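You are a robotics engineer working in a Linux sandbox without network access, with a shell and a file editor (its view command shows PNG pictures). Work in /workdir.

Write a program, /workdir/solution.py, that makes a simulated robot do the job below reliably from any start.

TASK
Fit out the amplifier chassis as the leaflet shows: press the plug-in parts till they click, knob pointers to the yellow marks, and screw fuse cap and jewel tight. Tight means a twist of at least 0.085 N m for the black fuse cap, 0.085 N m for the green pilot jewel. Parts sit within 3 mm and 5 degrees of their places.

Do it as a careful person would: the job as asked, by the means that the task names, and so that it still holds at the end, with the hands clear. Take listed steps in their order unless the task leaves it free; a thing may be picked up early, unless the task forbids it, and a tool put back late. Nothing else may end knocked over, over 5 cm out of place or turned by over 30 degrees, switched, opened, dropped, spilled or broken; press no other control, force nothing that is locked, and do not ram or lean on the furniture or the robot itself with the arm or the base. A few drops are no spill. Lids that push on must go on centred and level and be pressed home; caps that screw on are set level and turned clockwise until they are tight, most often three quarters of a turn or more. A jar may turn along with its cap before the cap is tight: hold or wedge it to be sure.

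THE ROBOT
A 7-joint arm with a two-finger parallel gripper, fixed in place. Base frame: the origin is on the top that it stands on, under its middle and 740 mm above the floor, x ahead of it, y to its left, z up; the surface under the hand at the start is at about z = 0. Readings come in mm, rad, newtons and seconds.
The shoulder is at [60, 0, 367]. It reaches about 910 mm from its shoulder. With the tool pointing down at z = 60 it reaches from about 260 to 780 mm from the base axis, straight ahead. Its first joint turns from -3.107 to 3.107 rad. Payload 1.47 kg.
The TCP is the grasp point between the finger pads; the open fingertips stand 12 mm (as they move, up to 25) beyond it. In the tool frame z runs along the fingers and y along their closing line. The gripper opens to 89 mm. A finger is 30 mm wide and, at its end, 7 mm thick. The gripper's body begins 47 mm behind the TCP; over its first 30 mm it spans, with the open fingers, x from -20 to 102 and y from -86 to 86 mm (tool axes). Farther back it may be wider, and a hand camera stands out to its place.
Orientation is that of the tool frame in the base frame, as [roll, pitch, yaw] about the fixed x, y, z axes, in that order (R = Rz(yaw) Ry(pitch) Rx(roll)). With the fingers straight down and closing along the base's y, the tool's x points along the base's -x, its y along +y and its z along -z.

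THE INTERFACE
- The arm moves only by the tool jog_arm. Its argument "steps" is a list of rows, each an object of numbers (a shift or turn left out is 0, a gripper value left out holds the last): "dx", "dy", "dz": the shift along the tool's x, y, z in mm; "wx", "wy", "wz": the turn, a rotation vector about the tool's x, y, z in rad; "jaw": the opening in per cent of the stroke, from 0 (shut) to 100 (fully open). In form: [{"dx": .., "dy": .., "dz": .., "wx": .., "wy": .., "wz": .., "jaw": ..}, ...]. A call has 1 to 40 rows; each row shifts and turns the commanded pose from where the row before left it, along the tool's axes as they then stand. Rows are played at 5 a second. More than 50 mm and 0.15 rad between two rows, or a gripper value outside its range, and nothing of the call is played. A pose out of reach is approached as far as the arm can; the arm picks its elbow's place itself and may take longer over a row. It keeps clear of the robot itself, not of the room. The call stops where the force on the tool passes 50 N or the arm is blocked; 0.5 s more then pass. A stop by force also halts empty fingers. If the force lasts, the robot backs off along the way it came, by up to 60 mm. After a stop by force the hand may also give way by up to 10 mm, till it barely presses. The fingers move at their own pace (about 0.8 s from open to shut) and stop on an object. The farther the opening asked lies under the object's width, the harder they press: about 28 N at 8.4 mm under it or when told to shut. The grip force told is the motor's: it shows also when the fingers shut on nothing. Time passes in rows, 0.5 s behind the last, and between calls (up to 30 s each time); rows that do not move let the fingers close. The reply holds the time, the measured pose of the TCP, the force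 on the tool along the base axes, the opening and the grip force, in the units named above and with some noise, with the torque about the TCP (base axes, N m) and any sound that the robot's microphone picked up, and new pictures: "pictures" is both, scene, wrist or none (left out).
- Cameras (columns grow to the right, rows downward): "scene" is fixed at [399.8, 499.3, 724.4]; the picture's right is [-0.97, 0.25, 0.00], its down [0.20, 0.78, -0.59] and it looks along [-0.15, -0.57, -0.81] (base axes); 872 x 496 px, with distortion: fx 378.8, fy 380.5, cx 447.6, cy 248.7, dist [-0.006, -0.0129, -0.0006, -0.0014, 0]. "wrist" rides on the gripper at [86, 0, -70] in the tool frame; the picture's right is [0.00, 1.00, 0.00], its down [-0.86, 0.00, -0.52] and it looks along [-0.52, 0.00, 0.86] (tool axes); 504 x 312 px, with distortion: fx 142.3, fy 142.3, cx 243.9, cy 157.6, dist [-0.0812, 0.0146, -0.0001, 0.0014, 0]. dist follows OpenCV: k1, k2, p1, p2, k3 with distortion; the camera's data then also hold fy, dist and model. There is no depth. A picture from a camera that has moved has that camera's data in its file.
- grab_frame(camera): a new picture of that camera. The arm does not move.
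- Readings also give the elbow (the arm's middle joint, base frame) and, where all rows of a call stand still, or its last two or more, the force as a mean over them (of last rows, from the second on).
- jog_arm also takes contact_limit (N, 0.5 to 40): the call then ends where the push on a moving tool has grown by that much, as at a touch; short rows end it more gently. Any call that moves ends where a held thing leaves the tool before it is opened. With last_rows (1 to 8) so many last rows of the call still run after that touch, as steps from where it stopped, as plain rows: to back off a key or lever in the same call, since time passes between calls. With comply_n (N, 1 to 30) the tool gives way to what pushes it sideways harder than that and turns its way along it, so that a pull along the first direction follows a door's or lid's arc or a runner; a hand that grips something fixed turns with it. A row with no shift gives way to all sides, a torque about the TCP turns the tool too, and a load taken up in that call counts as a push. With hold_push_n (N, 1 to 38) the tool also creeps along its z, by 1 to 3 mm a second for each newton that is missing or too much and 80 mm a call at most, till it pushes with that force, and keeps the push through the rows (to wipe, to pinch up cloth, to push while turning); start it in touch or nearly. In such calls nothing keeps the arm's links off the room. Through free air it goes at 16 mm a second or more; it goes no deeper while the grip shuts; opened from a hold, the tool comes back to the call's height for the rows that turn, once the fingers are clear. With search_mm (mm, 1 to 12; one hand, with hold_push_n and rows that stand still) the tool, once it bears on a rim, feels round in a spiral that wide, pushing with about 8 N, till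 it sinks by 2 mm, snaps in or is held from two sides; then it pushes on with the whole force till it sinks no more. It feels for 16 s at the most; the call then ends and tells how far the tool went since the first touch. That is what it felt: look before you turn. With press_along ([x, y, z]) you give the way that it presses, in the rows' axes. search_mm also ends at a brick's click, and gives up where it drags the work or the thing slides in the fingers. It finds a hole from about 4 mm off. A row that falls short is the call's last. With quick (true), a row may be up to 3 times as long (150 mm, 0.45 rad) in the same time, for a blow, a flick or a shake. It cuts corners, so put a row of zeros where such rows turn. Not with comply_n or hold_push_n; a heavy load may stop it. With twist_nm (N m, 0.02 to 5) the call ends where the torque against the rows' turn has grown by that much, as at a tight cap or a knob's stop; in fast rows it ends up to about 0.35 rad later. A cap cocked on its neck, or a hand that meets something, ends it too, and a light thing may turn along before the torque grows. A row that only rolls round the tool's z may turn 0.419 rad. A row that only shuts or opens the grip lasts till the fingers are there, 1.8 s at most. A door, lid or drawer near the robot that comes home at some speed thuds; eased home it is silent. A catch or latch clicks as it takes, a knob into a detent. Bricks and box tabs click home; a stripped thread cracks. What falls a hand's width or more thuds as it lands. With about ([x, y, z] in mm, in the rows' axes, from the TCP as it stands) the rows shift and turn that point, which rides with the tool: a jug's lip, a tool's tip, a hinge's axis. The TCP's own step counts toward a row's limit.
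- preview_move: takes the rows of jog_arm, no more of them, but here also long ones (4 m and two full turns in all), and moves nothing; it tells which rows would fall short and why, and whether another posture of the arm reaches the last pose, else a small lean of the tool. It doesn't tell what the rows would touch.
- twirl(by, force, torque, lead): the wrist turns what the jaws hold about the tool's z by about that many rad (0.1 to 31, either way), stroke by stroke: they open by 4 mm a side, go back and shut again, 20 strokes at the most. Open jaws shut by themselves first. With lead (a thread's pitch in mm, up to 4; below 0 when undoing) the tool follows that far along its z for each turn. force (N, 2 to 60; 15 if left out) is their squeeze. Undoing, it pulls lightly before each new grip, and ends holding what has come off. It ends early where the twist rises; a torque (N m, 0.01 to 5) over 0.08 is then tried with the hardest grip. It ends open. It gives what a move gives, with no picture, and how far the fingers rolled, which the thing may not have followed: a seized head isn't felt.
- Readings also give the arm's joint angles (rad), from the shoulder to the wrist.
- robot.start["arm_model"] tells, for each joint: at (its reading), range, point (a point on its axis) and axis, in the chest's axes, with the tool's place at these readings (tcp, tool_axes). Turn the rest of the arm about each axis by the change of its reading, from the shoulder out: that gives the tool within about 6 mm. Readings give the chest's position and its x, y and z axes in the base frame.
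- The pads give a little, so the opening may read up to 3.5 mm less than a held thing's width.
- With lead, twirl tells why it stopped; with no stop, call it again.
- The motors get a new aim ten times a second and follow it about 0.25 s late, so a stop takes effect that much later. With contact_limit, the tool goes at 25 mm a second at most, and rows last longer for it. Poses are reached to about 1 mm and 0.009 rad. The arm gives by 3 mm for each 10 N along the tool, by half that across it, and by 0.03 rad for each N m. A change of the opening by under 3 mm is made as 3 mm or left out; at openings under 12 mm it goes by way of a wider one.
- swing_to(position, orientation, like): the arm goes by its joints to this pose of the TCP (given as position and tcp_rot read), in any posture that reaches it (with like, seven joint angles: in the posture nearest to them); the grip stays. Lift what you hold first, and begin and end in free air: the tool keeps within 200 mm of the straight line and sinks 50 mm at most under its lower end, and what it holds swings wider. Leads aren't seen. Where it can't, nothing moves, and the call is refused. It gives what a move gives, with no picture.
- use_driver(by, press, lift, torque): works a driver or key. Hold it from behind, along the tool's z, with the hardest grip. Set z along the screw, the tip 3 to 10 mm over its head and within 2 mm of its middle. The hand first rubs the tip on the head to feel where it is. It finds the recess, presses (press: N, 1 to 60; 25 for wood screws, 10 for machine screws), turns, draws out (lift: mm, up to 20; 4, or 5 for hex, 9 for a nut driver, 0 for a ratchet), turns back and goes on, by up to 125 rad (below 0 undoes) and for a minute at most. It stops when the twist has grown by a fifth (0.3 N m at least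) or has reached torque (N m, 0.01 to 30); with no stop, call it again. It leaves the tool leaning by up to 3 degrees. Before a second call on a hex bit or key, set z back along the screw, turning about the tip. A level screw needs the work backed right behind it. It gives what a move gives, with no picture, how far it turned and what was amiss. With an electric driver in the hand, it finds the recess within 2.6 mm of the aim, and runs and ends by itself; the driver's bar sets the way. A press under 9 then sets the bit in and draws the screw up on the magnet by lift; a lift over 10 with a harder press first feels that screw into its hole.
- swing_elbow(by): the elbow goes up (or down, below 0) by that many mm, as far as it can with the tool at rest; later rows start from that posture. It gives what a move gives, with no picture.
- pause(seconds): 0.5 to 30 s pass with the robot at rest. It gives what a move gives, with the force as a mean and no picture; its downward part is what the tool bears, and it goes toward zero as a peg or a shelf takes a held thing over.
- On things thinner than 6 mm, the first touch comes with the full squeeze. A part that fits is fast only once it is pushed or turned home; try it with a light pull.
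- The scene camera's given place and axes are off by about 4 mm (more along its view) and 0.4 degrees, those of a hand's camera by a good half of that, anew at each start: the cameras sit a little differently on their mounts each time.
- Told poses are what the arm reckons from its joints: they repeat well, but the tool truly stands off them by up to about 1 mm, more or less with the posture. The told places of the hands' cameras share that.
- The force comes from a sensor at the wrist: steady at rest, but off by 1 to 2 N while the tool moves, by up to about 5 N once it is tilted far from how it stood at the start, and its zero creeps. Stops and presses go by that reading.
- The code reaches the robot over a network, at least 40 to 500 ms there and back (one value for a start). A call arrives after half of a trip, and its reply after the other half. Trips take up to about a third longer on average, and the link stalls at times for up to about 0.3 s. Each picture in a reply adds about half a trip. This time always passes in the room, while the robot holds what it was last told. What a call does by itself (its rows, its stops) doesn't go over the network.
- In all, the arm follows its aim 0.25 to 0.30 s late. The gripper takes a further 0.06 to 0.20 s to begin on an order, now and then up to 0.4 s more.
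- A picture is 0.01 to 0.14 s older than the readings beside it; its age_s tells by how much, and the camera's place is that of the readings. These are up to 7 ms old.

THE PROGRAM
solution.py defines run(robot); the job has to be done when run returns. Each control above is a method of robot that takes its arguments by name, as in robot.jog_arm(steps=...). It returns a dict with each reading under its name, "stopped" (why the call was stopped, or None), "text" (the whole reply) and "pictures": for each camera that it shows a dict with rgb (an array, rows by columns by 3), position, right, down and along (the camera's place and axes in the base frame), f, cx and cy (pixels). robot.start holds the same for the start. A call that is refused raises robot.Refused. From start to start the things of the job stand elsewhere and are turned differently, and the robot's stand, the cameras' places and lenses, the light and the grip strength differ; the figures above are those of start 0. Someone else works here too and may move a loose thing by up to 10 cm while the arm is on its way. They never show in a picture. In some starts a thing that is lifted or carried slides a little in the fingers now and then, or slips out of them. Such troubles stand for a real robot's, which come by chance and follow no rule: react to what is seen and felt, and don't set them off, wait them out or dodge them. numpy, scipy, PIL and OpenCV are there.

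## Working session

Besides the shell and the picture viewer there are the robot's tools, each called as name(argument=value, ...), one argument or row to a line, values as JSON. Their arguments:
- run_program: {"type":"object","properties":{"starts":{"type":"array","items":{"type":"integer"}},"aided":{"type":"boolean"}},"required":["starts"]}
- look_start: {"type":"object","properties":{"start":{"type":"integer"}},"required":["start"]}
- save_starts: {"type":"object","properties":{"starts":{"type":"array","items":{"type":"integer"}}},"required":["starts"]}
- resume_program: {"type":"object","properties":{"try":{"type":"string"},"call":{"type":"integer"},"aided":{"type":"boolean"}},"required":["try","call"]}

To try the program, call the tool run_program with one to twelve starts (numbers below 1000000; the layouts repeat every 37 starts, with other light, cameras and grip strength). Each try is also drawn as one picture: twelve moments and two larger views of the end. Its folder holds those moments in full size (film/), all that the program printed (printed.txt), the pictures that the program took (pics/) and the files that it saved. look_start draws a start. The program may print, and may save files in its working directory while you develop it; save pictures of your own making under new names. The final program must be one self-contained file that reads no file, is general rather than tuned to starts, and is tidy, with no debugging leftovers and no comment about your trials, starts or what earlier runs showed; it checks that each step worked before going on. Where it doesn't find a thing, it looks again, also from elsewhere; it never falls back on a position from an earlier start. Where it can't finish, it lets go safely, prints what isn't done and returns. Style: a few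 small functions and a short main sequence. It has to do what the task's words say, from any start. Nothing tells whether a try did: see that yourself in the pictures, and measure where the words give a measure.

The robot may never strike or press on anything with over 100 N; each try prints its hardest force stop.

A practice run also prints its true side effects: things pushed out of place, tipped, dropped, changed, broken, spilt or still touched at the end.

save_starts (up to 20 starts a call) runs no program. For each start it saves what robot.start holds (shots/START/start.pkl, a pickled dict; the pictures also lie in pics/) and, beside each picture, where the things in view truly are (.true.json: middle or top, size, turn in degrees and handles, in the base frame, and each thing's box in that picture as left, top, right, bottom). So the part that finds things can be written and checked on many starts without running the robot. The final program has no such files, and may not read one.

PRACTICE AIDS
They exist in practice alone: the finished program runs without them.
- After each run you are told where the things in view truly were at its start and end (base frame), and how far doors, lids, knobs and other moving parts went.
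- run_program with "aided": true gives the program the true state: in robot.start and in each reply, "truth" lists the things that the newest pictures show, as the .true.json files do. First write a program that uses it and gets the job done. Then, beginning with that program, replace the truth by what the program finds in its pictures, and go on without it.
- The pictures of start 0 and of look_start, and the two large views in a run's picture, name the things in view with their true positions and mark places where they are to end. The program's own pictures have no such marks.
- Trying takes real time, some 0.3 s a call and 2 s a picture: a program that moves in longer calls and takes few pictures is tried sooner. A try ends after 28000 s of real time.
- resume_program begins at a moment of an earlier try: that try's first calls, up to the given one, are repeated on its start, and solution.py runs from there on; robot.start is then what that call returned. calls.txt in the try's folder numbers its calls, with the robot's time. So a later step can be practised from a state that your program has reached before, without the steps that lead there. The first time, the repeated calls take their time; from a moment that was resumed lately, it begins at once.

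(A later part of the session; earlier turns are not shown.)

run_program(
  starts=[49,50,51,52,53,54,55,56,57,58,59,60],
  aided=true,
)

```text
start 49: the program ran to its end; ended at 255 s after 130 calls; force stops 0; side effects: none; picture: runs/024_start49/film.png
truly, at the start (base frame, mm): amplifier chassis middle [272.0, 167.0, 51.0], turned -87.0 degrees; blue filter capacitor middle [333.0, -95.0, 49.0], turned 162.0 degrees; blue filter capacitor middle [311.0, -267.0, 15.0], turned 2.0 degrees; white cartridge fuse middle [197.0, -73.0, 21.0], turned -90.0 degrees; black-based output valve middle [382.0, -73.0, 53.0], turned -90.0 degrees; black-based output valve middle [382.0, -130.0, 53.0], turned -90.0 degrees; brown-based rectifier valve middle [382.0, -187.0, 56.0], turned -90.0 degrees; preamp valve middle [465.0, 476.0, 11.0], turned -116.0 degrees; screening can middle [396.0, 621.0, 14.0], turned 37.0 degrees; preamp valve middle [318.0, 490.0, 41.0], turned -90.0 degrees; screening can middle [388.0, 460.0, 32.0], turned -138.0 degrees; preamp valve middle [318.0, 433.0, 41.0], turned -90.0 degrees; screening can middle [398.0, 366.0, 14.0], turned 86.0 degrees; cream pointer knob middle [257.0, 547.0, 28.0], turned -55.0 degrees; cream pointer knob middle [250.0, 417.0, 28.0], turned 115.0 degrees; cream pointer knob middle [152.0, 625.0, 10.0], turned -49.0 degrees
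truly, at the end (base frame, mm): amplifier chassis middle [272.0, 167.0, 51.0], turned -87.0 degrees; blue filter capacitor middle [333.0, -95.0, 49.0], turned 162.0 degrees; blue filter capacitor middle [311.0, -267.0, 15.0], turned 2.0 degrees; white cartridge fuse middle [197.0, -73.0, 21.0], turned -90.0 degrees; black-based output valve middle [382.0, -73.0, 53.0], turned -90.0 degrees; black-based output valve middle [382.0, -130.0, 53.0], turned -90.0 degrees; brown-based rectifier valve middle [382.0, -187.0, 56.0], turned -90.0 degrees; preamp valve middle [465.0, 476.0, 11.0], turned -116.0 degrees; screening can middle [396.0, 621.0, 14.0], turned 37.0 degrees; preamp valve middle [318.0, 490.0, 41.0], turned -90.0 degrees; screening can middle [388.0, 460.0, 32.0], turned -138.0 degrees; preamp valve middle [318.0, 433.0, 41.0], turned -90.0 degrees; screening can middle [398.0, 366.0, 14.0], turned 86.0 degrees; cream pointer knob middle [257.0, 547.0, 28.0], turned -55.0 degrees; cream pointer knob middle [250.0, 417.0, 28.0], turned 115.0 degrees; cream pointer knob middle [152.0, 625.0, 10.0], turned -49.0 degrees
[-1.  1. -1.] 75 27 45 7

start 50: the program ran to its end; ended at 176 s after 132 calls; force stops 0; side effects: none; picture: runs/024_start50/film.png
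truly, at the start (base frame, mm): amplifier chassis middle [248.0, 128.0, 51.0], turned -90.0 degrees; blue filter capacitor middle [410.0, -64.0, 31.0], turned 7.0 degrees; blue filter capacitor middle [349.0, -292.0, 31.0], turned 106.0 degrees; white cartridge fuse middle [197.0, -123.0, 21.0], turned -90.0 degrees; black-based output valve middle [382.0, -123.0, 53.0], turned -90.0 degrees; black-based output valve middle [382.0, -180.0, 53.0], turned -90.0 degrees; brown-based rectifier valve middle [382.0, -237.0, 56.0], turned -90.0 degrees; preamp valve middle [320.0, 558.0, 11.0], turned 35.0 degrees; screening can middle [391.0, 597.0, 14.0], turned -68.0 degrees; preamp valve middle [318.0, 438.0, 41.0], turned -90.0 degrees; screening can middle [400.0, 435.0, 32.0], turned 145.0 degrees; preamp valve middle [319.0, 381.0, 41.0], turned -90.0 degrees; screening can middle [387.0, 361.0, 32.0], turned -100.0 degrees; cream pointer knob middle [257.0, 495.0, 28.0], turned -55.0 degrees; cream pointer knob middle [258.0, 381.0, 28.0], turned -110.0 degrees; cream pointer knob middle [123.0, 496.0, 10.0], turned -143.0 degrees
truly, at the end (base frame, mm): amplifier chassis middle [248.0, 128.0, 51.0], turned -90.0 degrees; blue filter capacitor middle [410.0, -64.0, 31.0], turned 7.0 degrees; black-based output valve middle [382.0, -123.0, 53.0], turned -90.0 degrees; black-based output valve middle [382.0, -180.0, 53.0], turned -90.0 degrees; brown-based rectifier valve middle [382.0, -237.0, 56.0], turned -90.0 degrees; preamp valve middle [320.0, 558.0, 11.0], turned 35.0 degrees; screening can middle [391.0, 597.0, 14.0], turned -68.0 degrees; preamp valve middle [318.0, 438.0, 41.0], turned -90.0 degrees; screening can middle [400.0, 435.0, 32.0],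 turned 145.0 degrees; preamp valve middle [319.0, 381.0, 41.0], turned -90.0 degrees; screening can middle [387.0, 361.0, 32.0], turned -100.0 degrees; cream pointer knob middle [257.0, 495.0, 28.0], turned -55.0 degrees; cream pointer knob middle [258.0, 381.0, 28.0], turned -110.0 degrees; cream pointer knob middle [123.0, 496.0, 10.0], turned -143.0 degrees; cream pointer knob middle [124.0, 412.0, 10.0], turned 145.0 degrees; black fuse cap middle [301.0, -308.0, 11.0], turned 145.0 degrees
chassis3 no view 0
[ 7. -5.  0.] 65 27 44 6

start 51: the program ran to its end; ended at 234 s after 145 calls; force stops 0; side effects: none; picture: runs/024_start51/film.png
truly, at the start (base frame, mm): amplifier chassis middle [354.0, -28.0, 51.0], turned -135.0 degrees; blue filter capacitor middle [227.0, -230.0, 49.0], turned -129.0 degrees; blue filter capacitor middle [20.0, -349.0, 31.0], turned 66.0 degrees; white cartridge fuse middle [123.0, -156.0, 21.0], turned -135.0 degrees; black-based output valve middle [254.0, -286.0, 53.0], turned -135.0 degrees; black-based output valve middle [214.0, -327.0, 53.0], turned -135.0 degrees; brown-based rectifier valve middle [81.0, -437.0, 18.0], turned -36.0 degrees; preamp valve middle [699.0, 209.0, 10.0], turned 46.0 degrees; screening can middle [719.0, 74.0, 14.0], turned -32.0 degrees; preamp valve middle [607.0, 157.0, 41.0], turned -135.0 degrees; screening can middle [615.0, 65.0, 32.0], turned 74.0 degrees; preamp valve middle [520.0, 98.0, 10.0], turned -155.0 degrees; screening can middle [595.0, 25.0, 14.0], turned 43.0 degrees; cream pointer knob middle [604.0, 240.0, 28.0], turned -100.0 degrees; cream pointer knob middle [492.0, 185.0, 28.0], turned 30.0 degrees; cream pointer knob middle [477.0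, 295.0, 10.0], turned -166.0 degrees
truly, at the end (base frame, mm): amplifier chassis middle [354.0, -28.0, 51.0], turned -135.0 degrees; blue filter capacitor middle [227.0, -230.0, 49.0], turned -129.0 degrees; blue filter capacitor middle [20.0, -349.0, 31.0], turned 66.0 degrees; white cartridge fuse middle [123.0, -156.0, 21.0], turned -135.0 degrees; black-based output valve middle [254.0, -286.0, 53.0], turned -135.0 degrees; black-based output valve middle [214.0, -327.0, 53.0], turned -135.0 degrees; brown-based rectifier valve middle [81.0, -437.0, 18.0], turned -36.0 degrees; preamp valve middle [699.0, 209.0, 10.0], turned 46.0 degrees; screening can middle [719.0, 74.0, 14.0], turned -32.0 degrees; preamp valve middle [607.0, 157.0, 41.0], turned -135.0 degrees; screening can middle [615.0, 65.0, 32.0], turned 74.0 degrees; preamp valve middle [520.0, 98.0, 10.0], turned -155.0 degrees; screening can middle [595.0, 25.0, 14.0], turned 43.0 degrees; cream pointer knob middle [604.0, 240.0, 28.0], turned -100.0 degrees; cream pointer knob middle [492.0, 185.0, 28.0], turned 30.0 degrees; cream pointer knob middle [477.0, 295.0, 10.0], turned -166.0 degrees
[-3.  2.  0.] 87 30 48 7

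start 52: the program ran to its end; ended at 241 s after 133 calls; force stops 0; side effects: none; picture: runs/024_start52/film.png
truly, at the start (base frame, mm): amplifier chassis middle [270.0, 180.0, 51.0], turned -90.0 degrees; blue filter capacitor middle [308.0, -31.0, 45.0], turned -53.0 degrees; blue filter capacitor middle [284.0, -147.0, 49.0], turned 20.0 degrees; white cartridge fuse middle [197.0, -73.0, 21.0], turned -90.0 degrees; black-based output valve middle [382.0, -73.0, 53.0], turned -90.0 degrees; black-based output valve middle [382.0, -130.0, 53.0], turned -90.0 degrees; brown-based rectifier valve middle [415.0, -289.0, 18.0], turned -29.0 degrees; preamp valve middle [444.0, 517.0, 11.0], turned 160.0 degrees; screening can middle [335.0, 674.0, 14.0], turned 133.0 degrees; preamp valve middle [320.0, 490.0, 41.0], turned -86.0 degrees; screening can middle [384.0, 494.0, 50.0], turned -86.0 degrees; preamp valve middle [324.0, 433.0, 41.0], turned -86.0 degrees; screening can middle [370.0, 412.0, 32.0], turned 67.0 degrees; cream pointer knob middle [256.0, 543.0, 28.0], turned -51.0 degrees; cream pointer knob middle [254.0, 437.0, 28.0], turned -167.0 degrees; cream pointer knob middle [111.0, 524.0, 10.0], turned 14.0 degrees
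truly, at the end (base frame, mm): amplifier chassis middle [270.0, 180.0, 51.0], turned -90.0 degrees; blue filter capacitor middle [308.0, -31.0, 45.0], turned -53.0 degrees; blue filter capacitor middle [284.0, -147.0, 49.0], turned 20.0 degrees; black-based output valve middle [382.0, -73.0, 53.0], turned -90.0 degrees; black-based output valve middle [382.0, -130.0, 53.0], turned -90.0 degrees; brown-based rectifier valve middle [415.0, -289.0, 18.0], turned -29.0 degrees; preamp valve middle [444.0, 517.0, 11.0], turned 160.0 degrees; screening can middle [335.0, 674.0, 14.0], turned 133.0 degrees; preamp valve middle [320.0, 490.0, 41.0], turned -86.0 degrees; screening can middle [384.0, 494.0, 50.0], turned -86.0 degrees; preamp valve middle [324.0, 433.0, 41.0], turned -86.0 degrees; screening can middle [370.0, 412.0, 32.0], turned 67.0 degrees; cream pointer knob middle [256.0, 543.0, 28.0], turned -51.0 degrees; cream pointer knob middle [254.0, 437.0, 28.0], turned -167.0 degrees; cream pointer knob middle [111.0, 524.0, 10.0], turned 14.0 degrees; cream pointer knob middle [158.0, 581.0, 10.0], turned 38.0 degrees
[-2. -2.  0.] 77 24 42 9

start 53: the program ran to its end; ended at 201 s after 136 calls; force stops 0; side effects: none; picture: runs/024_start53/film.png
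truly, at the start (base frame, mm): amplifier chassis middle [270.0, 180.0, 51.0], turned -90.0 degrees; blue filter capacitor middle [306.0, -30.0, 45.0], turned 27.0 degrees; blue filter capacitor middle [343.0, -261.0, 31.0], turned -41.0 degrees; white cartridge fuse middle [197.0, -73.0, 21.0], turned -90.0 degrees; black-based output valve middle [382.0, -73.0, 53.0], turned -90.0 degrees; black-based output valve middle [382.0, -130.0, 53.0], turned -90.0 degrees; brown-based rectifier valve middle [419.0, -274.0, 18.0], turned -78.0 degrees; preamp valve middle [319.0, 601.0, 11.0], turned 147.0 degrees; screening can middle [485.0, 533.0, 14.0], turned -162.0 degrees; preamp valve middle [318.0, 490.0, 41.0], turned -90.0 degrees; screening can middle [364.0, 497.0, 32.0], turned 123.0 degrees; preamp valve middle [342.0, 386.0, 11.0], turned 164.0 degrees; screening can middle [408.0, 383.0, 24.0], turned -53.0 degrees; cream pointer knob middle [257.0, 547.0, 28.0], turned -55.0 degrees; cream pointer knob middle [257.0, 433.0, 28.0], turned -110.0 degrees; cream pointer knob middle [151.0, 509.0, 10.0], turned -156.0 degrees
truly, at the end (base frame, mm): amplifier chassis middle [270.0, 180.0, 51.0], turned -90.0 degrees; blue filter capacitor middle [306.0, -30.0, 45.0], turned 27.0 degrees; blue filter capacitor middle [343.0, -261.0, 31.0], turned -41.0 degrees; white cartridge fuse middle [197.0, -73.0, 21.0], turned -90.0 degrees; black-based output valve middle [382.0, -73.0, 53.0], turned -90.0 degrees; black-based output valve middle [382.0, -130.0, 53.0], turned -90.0 degrees; brown-based rectifier valve middle [419.0, -274.0, 18.0], turned -78.0 degrees; preamp valve middle [319.0, 601.0, 11.0], turned 147.0 degrees; screening can middle [485.0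, 533.0, 14.0], turned -162.0 degrees; preamp valve middle [318.0, 490.0, 41.0], turned -90.0 degrees; screening can middle [364.0, 497.0, 32.0], turned 123.0 degrees; preamp valve middle [342.0, 386.0, 11.0], turned 164.0 degrees; screening can middle [408.0, 383.0, 24.0], turned -53.0 degrees; cream pointer knob middle [257.0, 547.0, 28.0], turned -55.0 degrees; cream pointer knob middle [257.0, 433.0, 28.0], turned -110.0 degrees; cream pointer knob middle [151.0, 509.0, 10.0], turned -156.0 degrees
[-2.  2.  2.] 77 27 45 7

start 54: the program ran to its end; ended at 210 s after 131 calls; force stops 0; side effects: none; picture: runs/024_start54/film.png
truly, at the start (base frame, mm): amplifier chassis middle [270.0, 180.0, 51.0], turned -90.0 degrees; blue filter capacitor middle [406.0, -17.0, 31.0], turned 89.0 degrees; blue filter capacitor middle [409.0, -180.0, 49.0], turned -132.0 degrees; black-based output valve middle [382.0, -73.0, 53.0], turned -90.0 degrees; black-based output valve middle [382.0, -130.0, 53.0], turned -90.0 degrees; brown-based rectifier valve middle [260.0, -289.0, 18.0], turned 91.0 degrees; preamp valve middle [318.0, 547.0, 41.0], turned -90.0 degrees; screening can middle [334.0, 620.0, 14.0], turned 106.0 degrees; preamp valve middle [318.0, 490.0, 41.0], turned -90.0 degrees; screening can middle [396.0, 494.0, 32.0], turned 124.0 degrees; preamp valve middle [318.0, 386.0, 10.0], turned -111.0 degrees; screening can middle [372.0, 432.0, 32.0], turned 104.0 degrees; cream pointer knob middle [257.0, 547.0, 28.0], turned -55.0 degrees; cream pointer knob middle [257.0, 433.0, 28.0], turned -110.0 degrees; cream pointer knob middle [170.0, 509.0, 28.0], turned 35.0 degrees; cream pointer knob middle [129.0, 450.0, 10.0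], turned -20.0 degrees
truly, at the end (base frame, mm): amplifier chassis middle [270.0, 180.0, 51.0], turned -90.0 degrees; blue filter capacitor middle [406.0, -17.0, 31.0], turned 89.0 degrees; blue filter capacitor middle [409.0, -180.0, 49.0], turned -132.0 degrees; black-based output valve middle [382.0, -73.0, 53.0], turned -90.0 degrees; black-based output valve middle [382.0, -130.0, 53.0], turned -90.0 degrees; brown-based rectifier valve middle [260.0, -289.0, 18.0], turned 91.0 degrees; preamp valve middle [318.0, 547.0, 41.0], turned -90.0 degrees; screening can middle [334.0, 620.0, 14.0], turned 106.0 degrees; preamp valve middle [318.0, 490.0, 41.0], turned -90.0 degrees; screening can middle [396.0, 494.0, 32.0], turned 124.0 degrees; preamp valve middle [318.0, 386.0, 10.0], turned -111.0 degrees; screening can middle [372.0, 432.0, 32.0], turned 104.0 degrees; cream pointer knob middle [257.0, 547.0, 28.0], turned -55.0 degrees; cream pointer knob middle [257.0, 433.0, 28.0], turned -110.0 degrees; cream pointer knob middle [170.0, 509.0, 28.0], turned 35.0 degrees; cream pointer knob middle [129.0, 450.0, 10.0], turned -20.0 degrees
[ 1. -1.  0.] 69 27 45 6

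start 55: the program ran to its end; ended at 238 s after 131 calls; force stops 0; side effects: none; picture: runs/024_start55/film.png
truly, at the start (base frame, mm): amplifier chassis middle [259.0, 79.0, 51.0], turned -93.0 degrees; blue filter capacitor middle [329.0, -193.0, 49.0], turned 42.0 degrees; blue filter capacitor middle [355.0, -365.0, 31.0], turned 130.0 degrees; black-based output valve middle [382.0, -173.0, 53.0], turned -90.0 degrees; black-based output valve middle [382.0, -230.0, 53.0], turned -90.0 degrees; brown-based rectifier valve middle [253.0, -381.0, 18.0], turned -170.0 degrees; preamp valve middle [441.0, 489.0, 11.0], turned 111.0 degrees; screening can middle [382.0, 503.0, 14.0], turned 99.0 degrees; preamp valve middle [318.0, 390.0, 41.0], turned -90.0 degrees; screening can middle [400.0, 390.0, 32.0], turned 116.0 degrees; preamp valve middle [318.0, 333.0, 41.0], turned -90.0 degrees; screening can middle [384.0, 324.0, 32.0], turned 14.0 degrees; cream pointer knob middle [257.0, 447.0, 28.0], turned -55.0 degrees; cream pointer knob middle [185.0, 293.0, 12.0], turned -24.0 degrees; cream pointer knob middle [117.0, 369.0, 10.0], turned -139.0 degrees; cream pointer knob middle [144.0, 418.0, 10.0], turned -166.0 degrees
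truly, at the end (base frame, mm): amplifier chassis middle [259.0, 79.0, 51.0], turned -93.0 degrees; blue filter capacitor middle [329.0, -193.0, 49.0], turned 42.0 degrees; blue filter capacitor middle [355.0, -365.0, 31.0], turned 130.0 degrees; black-based output valve middle [382.0, -173.0, 53.0], turned -90.0 degrees; black-based output valve middle [382.0, -230.0, 53.0], turned -90.0 degrees; brown-based rectifier valve middle [253.0, -381.0, 18.0], turned -170.0 degrees; preamp valve middle [441.0, 489.0, 11.0], turned 111.0 degrees; screening can middle [382.0, 503.0, 14.0], turned 99.0 degrees; preamp valve middle [318.0, 390.0, 41.0], turned -90.0 degrees; screening can middle [400.0, 390.0, 32.0], turned 116.0 degrees; preamp valve middle [318.0, 333.0, 41.0], turned -90.0 degrees; screening can middle [384.0, 324.0, 32.0], turned 14.0 degrees; cream pointer knob middle [257.0, 447.0, 28.0], turned -55.0 degrees; cream pointer knob middle [185.0, 293.0, 12.0], turned -24.0 degrees; cream pointer knob middle [117.0, 369.0, 10.0], turned -139.0 degrees; cream pointer knob middle [144.0, 418.0, 10.0], turned -166.0 degrees
chassis3 no view 0
[6. 0. 1.] 65 29 46 6

start 56: the program ran to its end; ended at 196 s after 120 calls; force stops 0; side effects: none; picture: runs/024_start56/film.png
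truly, at the start (base frame, mm): amplifier chassis middle [318.0, 68.0, 51.0], turned -91.0 degrees; blue filter capacitor middle [318.0, -173.0, 49.0], turned -90.0 degrees; blue filter capacitor middle [331.0, -369.0, 31.0], turned -180.0 degrees; black-based output valve middle [382.0, -173.0, 53.0], turned -90.0 degrees; black-based output valve middle [382.0, -230.0, 53.0], turned -90.0 degrees; brown-based rectifier valve middle [267.0, -385.0, 18.0], turned -70.0 degrees; preamp valve middle [458.0, 446.0, 11.0], turned -26.0 degrees; screening can middle [406.0, 570.0, 14.0], turned -138.0 degrees; preamp valve middle [318.0, 396.0, 41.0], turned -78.0 degrees; screening can middle [380.0, 409.0, 50.0], turned -78.0 degrees; preamp valve middle [318.0, 291.0, 11.0], turned 4.0 degrees; screening can middle [392.0, 353.0, 50.0], turned -78.0 degrees; cream pointer knob middle [246.0, 439.0, 28.0], turned -43.0 degrees; cream pointer knob middle [289.0, 348.0, 28.0], turned -8.0 degrees; cream pointer knob middle [163.0, 449.0, 28.0], turned 59.0 degrees; cream pointer knob middle [140.0, 383.0, 10.0], turned 153.0 degrees
truly, at the end (base frame, mm): amplifier chassis middle [318.0, 68.0, 51.0], turned -91.0 degrees; blue filter capacitor middle [318.0, -173.0, 49.0], turned -90.0 degrees; blue filter capacitor middle [331.0, -369.0, 31.0], turned -180.0 degrees; black-based output valve middle [382.0, -173.0, 53.0], turned -90.0 degrees; black-based output valve middle [382.0, -230.0, 53.0], turned -90.0 degrees; brown-based rectifier valve middle [267.0, -385.0, 18.0], turned -70.0 degrees; preamp valve middle [458.0, 446.0, 11.0], turned -26.0 degrees; screening can middle [406.0, 570.0, 14.0], turned -138.0 degrees; preamp valve middle [318.0, 396.0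, 41.0], turned -78.0 degrees; screening can middle [380.0, 409.0, 50.0], turned -78.0 degrees; preamp valve middle [318.0, 291.0, 11.0], turned 4.0 degrees; screening can middle [392.0, 353.0, 50.0], turned -78.0 degrees; cream pointer knob middle [246.0, 439.0, 28.0], turned -43.0 degrees; cream pointer knob middle [289.0, 348.0, 28.0], turned -8.0 degrees; cream pointer knob middle [163.0, 449.0, 28.0], turned 59.0 degrees; cream pointer knob middle [140.0, 383.0, 10.0], turned 153.0 degrees
[ 4. -3. -2.] 84 24 42 6

start 57: the program ran to its end; ended at 194 s after 128 calls; force stops 0; side effects: none; picture: runs/024_start57/film.png
truly, at the start (base frame, mm): amplifier chassis middle [323.0, 123.0, 51.0], turned -87.0 degrees; blue filter capacitor middle [317.0, -152.0, 49.0], turned -124.0 degrees; blue filter capacitor middle [271.0, -305.0, 31.0], turned -113.0 degrees; white cartridge fuse middle [197.0, -123.0, 21.0], turned -90.0 degrees; black-based output valve middle [382.0, -123.0, 53.0], turned -90.0 degrees; black-based output valve middle [382.0, -180.0, 53.0], turned -90.0 degrees; brown-based rectifier valve middle [407.0, -324.0, 18.0], turned -77.0 degrees; preamp valve middle [335.0, 560.0, 11.0], turned -120.0 degrees; screening can middle [438.0, 550.0, 14.0], turned -57.0 degrees; preamp valve middle [318.0, 440.0, 41.0], turned -90.0 degrees; screening can middle [382.0, 440.0, 50.0], turned -90.0 degrees; preamp valve middle [318.0, 383.0, 41.0], turned -90.0 degrees; screening can middle [415.0, 336.0, 14.0], turned -94.0 degrees; cream pointer knob middle [257.0, 497.0, 28.0], turned -55.0 degrees; cream pointer knob middle [263.0, 403.0, 28.0], turned 119.0 degrees; cream pointer knob middle [133.0, 416.0, 10.0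], turned 115.0 degrees
truly, at the end (base frame, mm): amplifier chassis middle [323.0, 123.0, 51.0], turned -87.0 degrees; blue filter capacitor middle [271.0, -305.0, 31.0], turned -113.0 degrees; preamp valve middle [335.0, 560.0, 11.0], turned -120.0 degrees; screening can middle [438.0, 550.0, 14.0], turned -57.0 degrees; preamp valve middle [318.0, 440.0, 41.0], turned -90.0 degrees; screening can middle [382.0, 440.0, 50.0], turned -90.0 degrees; screening can middle [415.0, 336.0, 14.0], turned -94.0 degrees; cream pointer knob middle [257.0, 497.0, 28.0], turned -55.0 degrees; cream pointer knob middle [263.0, 403.0, 28.0], turned 119.0 degrees; cream pointer knob middle [133.0, 416.0, 10.0], turned 115.0 degrees; cream pointer knob middle [117.0, 501.0, 10.0], turned 66.0 degrees; red link plug middle [257.0, -123.0, 24.0], turned -90.0 degrees; green pilot jewel middle [197.0, -237.0, 33.0], turned -90.0 degrees; small valve block middle [290.0, 440.0, 9.0], turned -90.0 degrees
[ 2. -2. -1.] 85 25 43 7

start 58: the program ran to its end; ended at 183 s after 130 calls; force stops 0; side effects: none; picture: runs/024_start58/film.png
truly, at the start (base frame, mm): amplifier chassis middle [276.0, 214.0, 51.0], turned -88.0 degrees; blue filter capacitor middle [331.0, -69.0, 49.0], turned 86.0 degrees; blue filter capacitor middle [394.0, -193.0, 31.0], turned -6.0 degrees; black-based output valve middle [382.0, -23.0, 53.0], turned -90.0 degrees; black-based output valve middle [382.0, -80.0, 53.0], turned -90.0 degrees; brown-based rectifier valve middle [296.0, -251.0, 18.0], turned -90.0 degrees; preamp valve middle [393.0, 648.0, 10.0], turned 74.0 degrees; screening can middle [513.0, 630.0, 14.0], turned -170.0 degrees; preamp valve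 middle [318.0, 540.0, 41.0], turned -90.0 degrees; screening can middle [382.0, 540.0, 50.0], turned -90.0 degrees; preamp valve middle [318.0, 483.0, 41.0], turned -90.0 degrees; screening can middle [430.0, 416.0, 14.0], turned -68.0 degrees; cream pointer knob middle [257.0, 597.0, 28.0], turned -55.0 degrees; cream pointer knob middle [185.0, 459.0, 28.0], turned -146.0 degrees; cream pointer knob middle [119.0, 524.0, 12.0], turned -10.0 degrees; cream pointer knob middle [164.0, 645.0, 10.0], turned -152.0 degrees
truly, at the end (base frame, mm): amplifier chassis middle [276.0, 214.0, 51.0], turned -88.0 degrees; blue filter capacitor middle [331.0, -69.0, 49.0], turned 86.0 degrees; blue filter capacitor middle [394.0, -193.0, 31.0], turned -6.0 degrees; black-based output valve middle [382.0, -23.0, 53.0], turned -90.0 degrees; black-based output valve middle [382.0, -80.0, 53.0], turned -90.0 degrees; brown-based rectifier valve middle [296.0, -251.0, 18.0], turned -90.0 degrees; preamp valve middle [393.0, 648.0, 10.0], turned 74.0 degrees; screening can middle [513.0, 630.0, 14.0], turned -170.0 degrees; preamp valve middle [318.0, 540.0, 41.0], turned -90.0 degrees; screening can middle [382.0, 540.0, 50.0], turned -90.0 degrees; preamp valve middle [318.0, 483.0, 41.0], turned -90.0 degrees; screening can middle [430.0, 416.0, 14.0], turned -68.0 degrees; cream pointer knob middle [257.0, 597.0, 28.0], turned -55.0 degrees; cream pointer knob middle [185.0, 459.0, 28.0], turned -146.0 degrees; cream pointer knob middle [119.0, 524.0, 12.0], turned -10.0 degrees; cream pointer knob middle [164.0, 645.0, 10.0], turned -152.0 degrees
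[ 5. -6. -2.] 79 25 43 7

start 59: the program ran to its end; ended at 207 s after 141 calls; force stops 0; side effects: none; picture: runs/024_start59/film.png
truly, at the start (base frame, mm): amplifier chassis middle [264.0, 226.0, 51.0], turned -89.0 degrees; blue filter capacitor middle [345.0, -25.0, 49.0], turned -54.0 degrees; blue filter capacitor middle [396.0, -228.0, 31.0], turned 73.0 degrees; black-based output valve middle [408.0, 36.0, 16.0], turned -158.0 degrees; black-based output valve middle [382.0, -80.0, 53.0], turned -90.0 degrees; brown-based rectifier valve middle [304.0, -241.0, 18.0], turned -143.0 degrees; preamp valve middle [452.0, 580.0, 11.0], turned -15.0 degrees; screening can middle [443.0, 661.0, 14.0], turned 159.0 degrees; preamp valve middle [347.0, 434.0, 29.0], turned -93.0 degrees; screening can middle [345.0, 533.0, 32.0], turned 143.0 degrees; preamp valve middle [318.0, 483.0, 41.0], turned -90.0 degrees; screening can middle [411.0, 371.0, 14.0], turned 88.0 degrees; cream pointer knob middle [257.0, 597.0, 28.0], turned -55.0 degrees; cream pointer knob middle [257.0, 483.0, 28.0], turned -110.0 degrees; cream pointer knob middle [145.0, 625.0, 10.0], turned -89.0 degrees; cream pointer knob middle [103.0, 476.0, 10.0], turned -28.0 degrees
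truly, at the end (base frame, mm): amplifier chassis middle [264.0, 226.0, 51.0], turned -89.0 degrees; blue filter capacitor middle [345.0, -25.0, 49.0], turned -54.0 degrees; blue filter capacitor middle [396.0, -228.0, 31.0], turned 73.0 degrees; black-based output valve middle [408.0, 36.0, 16.0], turned -158.0 degrees; black-based output valve middle [382.0, -80.0, 53.0], turned -90.0 degrees; brown-based rectifier valve middle [304.0, -241.0, 18.0], turned -143.0 degrees; preamp valve middle [452.0, 580.0, 11.0], turned -15.0 degrees; screening can middle [443.0, 661.0, 14.0], turned 159.0 degrees; preamp valve middle [347.0, 434.0, 29.0], turned -93.0 degrees; screening can middle [345.0, 533.0, 32.0], turned 143.0 degrees; preamp valve middle [318.0, 483.0, 41.0], turned -90.0 degrees; screening can middle [411.0, 371.0, 14.0], turned 88.0 degrees; cream pointer knob middle [257.0, 597.0, 28.0], turned -55.0 degrees; cream pointer knob middle [257.0, 483.0, 28.0], turned -110.0 degrees; cream pointer knob middle [145.0, 625.0, 10.0], turned -89.0 degrees; cream pointer knob middle [103.0, 476.0, 10.0], turned -28.0 degrees
[-2.  3.  2.] 89 28 46 6

start 60: the program ran to its end; ended at 211 s after 136 calls; force stops 0; side effects: none; picture: runs/024_start60/film.png
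truly, at the start (base frame, mm): amplifier chassis middle [270.0, 180.0, 51.0], turned -90.0 degrees; blue filter capacitor middle [333.0, -77.0, 49.0], turned -93.0 degrees; blue filter capacitor middle [347.0, -176.0, 49.0], turned -85.0 degrees; black-based output valve middle [408.0, -23.0, 16.0], turned -173.0 degrees; black-based output valve middle [382.0, -130.0, 53.0], turned -90.0 degrees; brown-based rectifier valve middle [260.0, -306.0, 18.0], turned -67.0 degrees; preamp valve middle [402.0, 598.0, 11.0], turned 135.0 degrees; screening can middle [451.0, 525.0, 14.0], turned 164.0 degrees; preamp valve middle [335.0, 386.0, 11.0], turned 72.0 degrees; screening can middle [382.0, 490.0, 50.0], turned -90.0 degrees; preamp valve middle [318.0, 433.0, 41.0], turned -90.0 degrees; screening can middle [382.0, 433.0, 50.0], turned -90.0 degrees; cream pointer knob middle [257.0, 547.0, 28.0], turned -55.0 degrees; cream pointer knob middle [257.0, 433.0, 28.0], turned -110.0 degrees; cream pointer knob middle [172.0, 526.0, 28.0], turned 171.0 degrees; cream pointer knob middle [141.0, 466.0, 12.0], turned 78.0 degrees
truly, at the end (base frame, mm): amplifier chassis middle [270.0, 180.0, 51.0], turned -90.0 degrees; blue filter capacitor middle [333.0, -77.0, 49.0], turned -93.0 degrees; blue filter capacitor middle [347.0, -176.0, 49.0], turned -85.0 degrees; black-based output valve middle [408.0, -23.0, 16.0], turned -173.0 degrees; black-based output valve middle [382.0, -130.0, 53.0], turned -90.0 degrees; brown-based rectifier valve middle [260.0, -306.0, 18.0], turned -67.0 degrees; preamp valve middle [402.0, 598.0, 11.0], turned 135.0 degrees; screening can middle [451.0, 525.0, 14.0], turned 164.0 degrees; preamp valve middle [335.0, 386.0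, 11.0], turned 72.0 degrees; screening can middle [382.0, 490.0, 50.0], turned -90.0 degrees; preamp valve middle [318.0, 433.0, 41.0], turned -90.0 degrees; screening can middle [382.0, 433.0, 50.0], turned -90.0 degrees; cream pointer knob middle [257.0, 547.0, 28.0], turned -55.0 degrees; cream pointer knob middle [257.0, 433.0, 28.0], turned -110.0 degrees; cream pointer knob middle [172.0, 526.0, 28.0], turned 171.0 degrees; cream pointer knob middle [141.0, 466.0, 12.0], turned 78.0 degrees
[ 6. -9.  0.] 76 26 44 9
```

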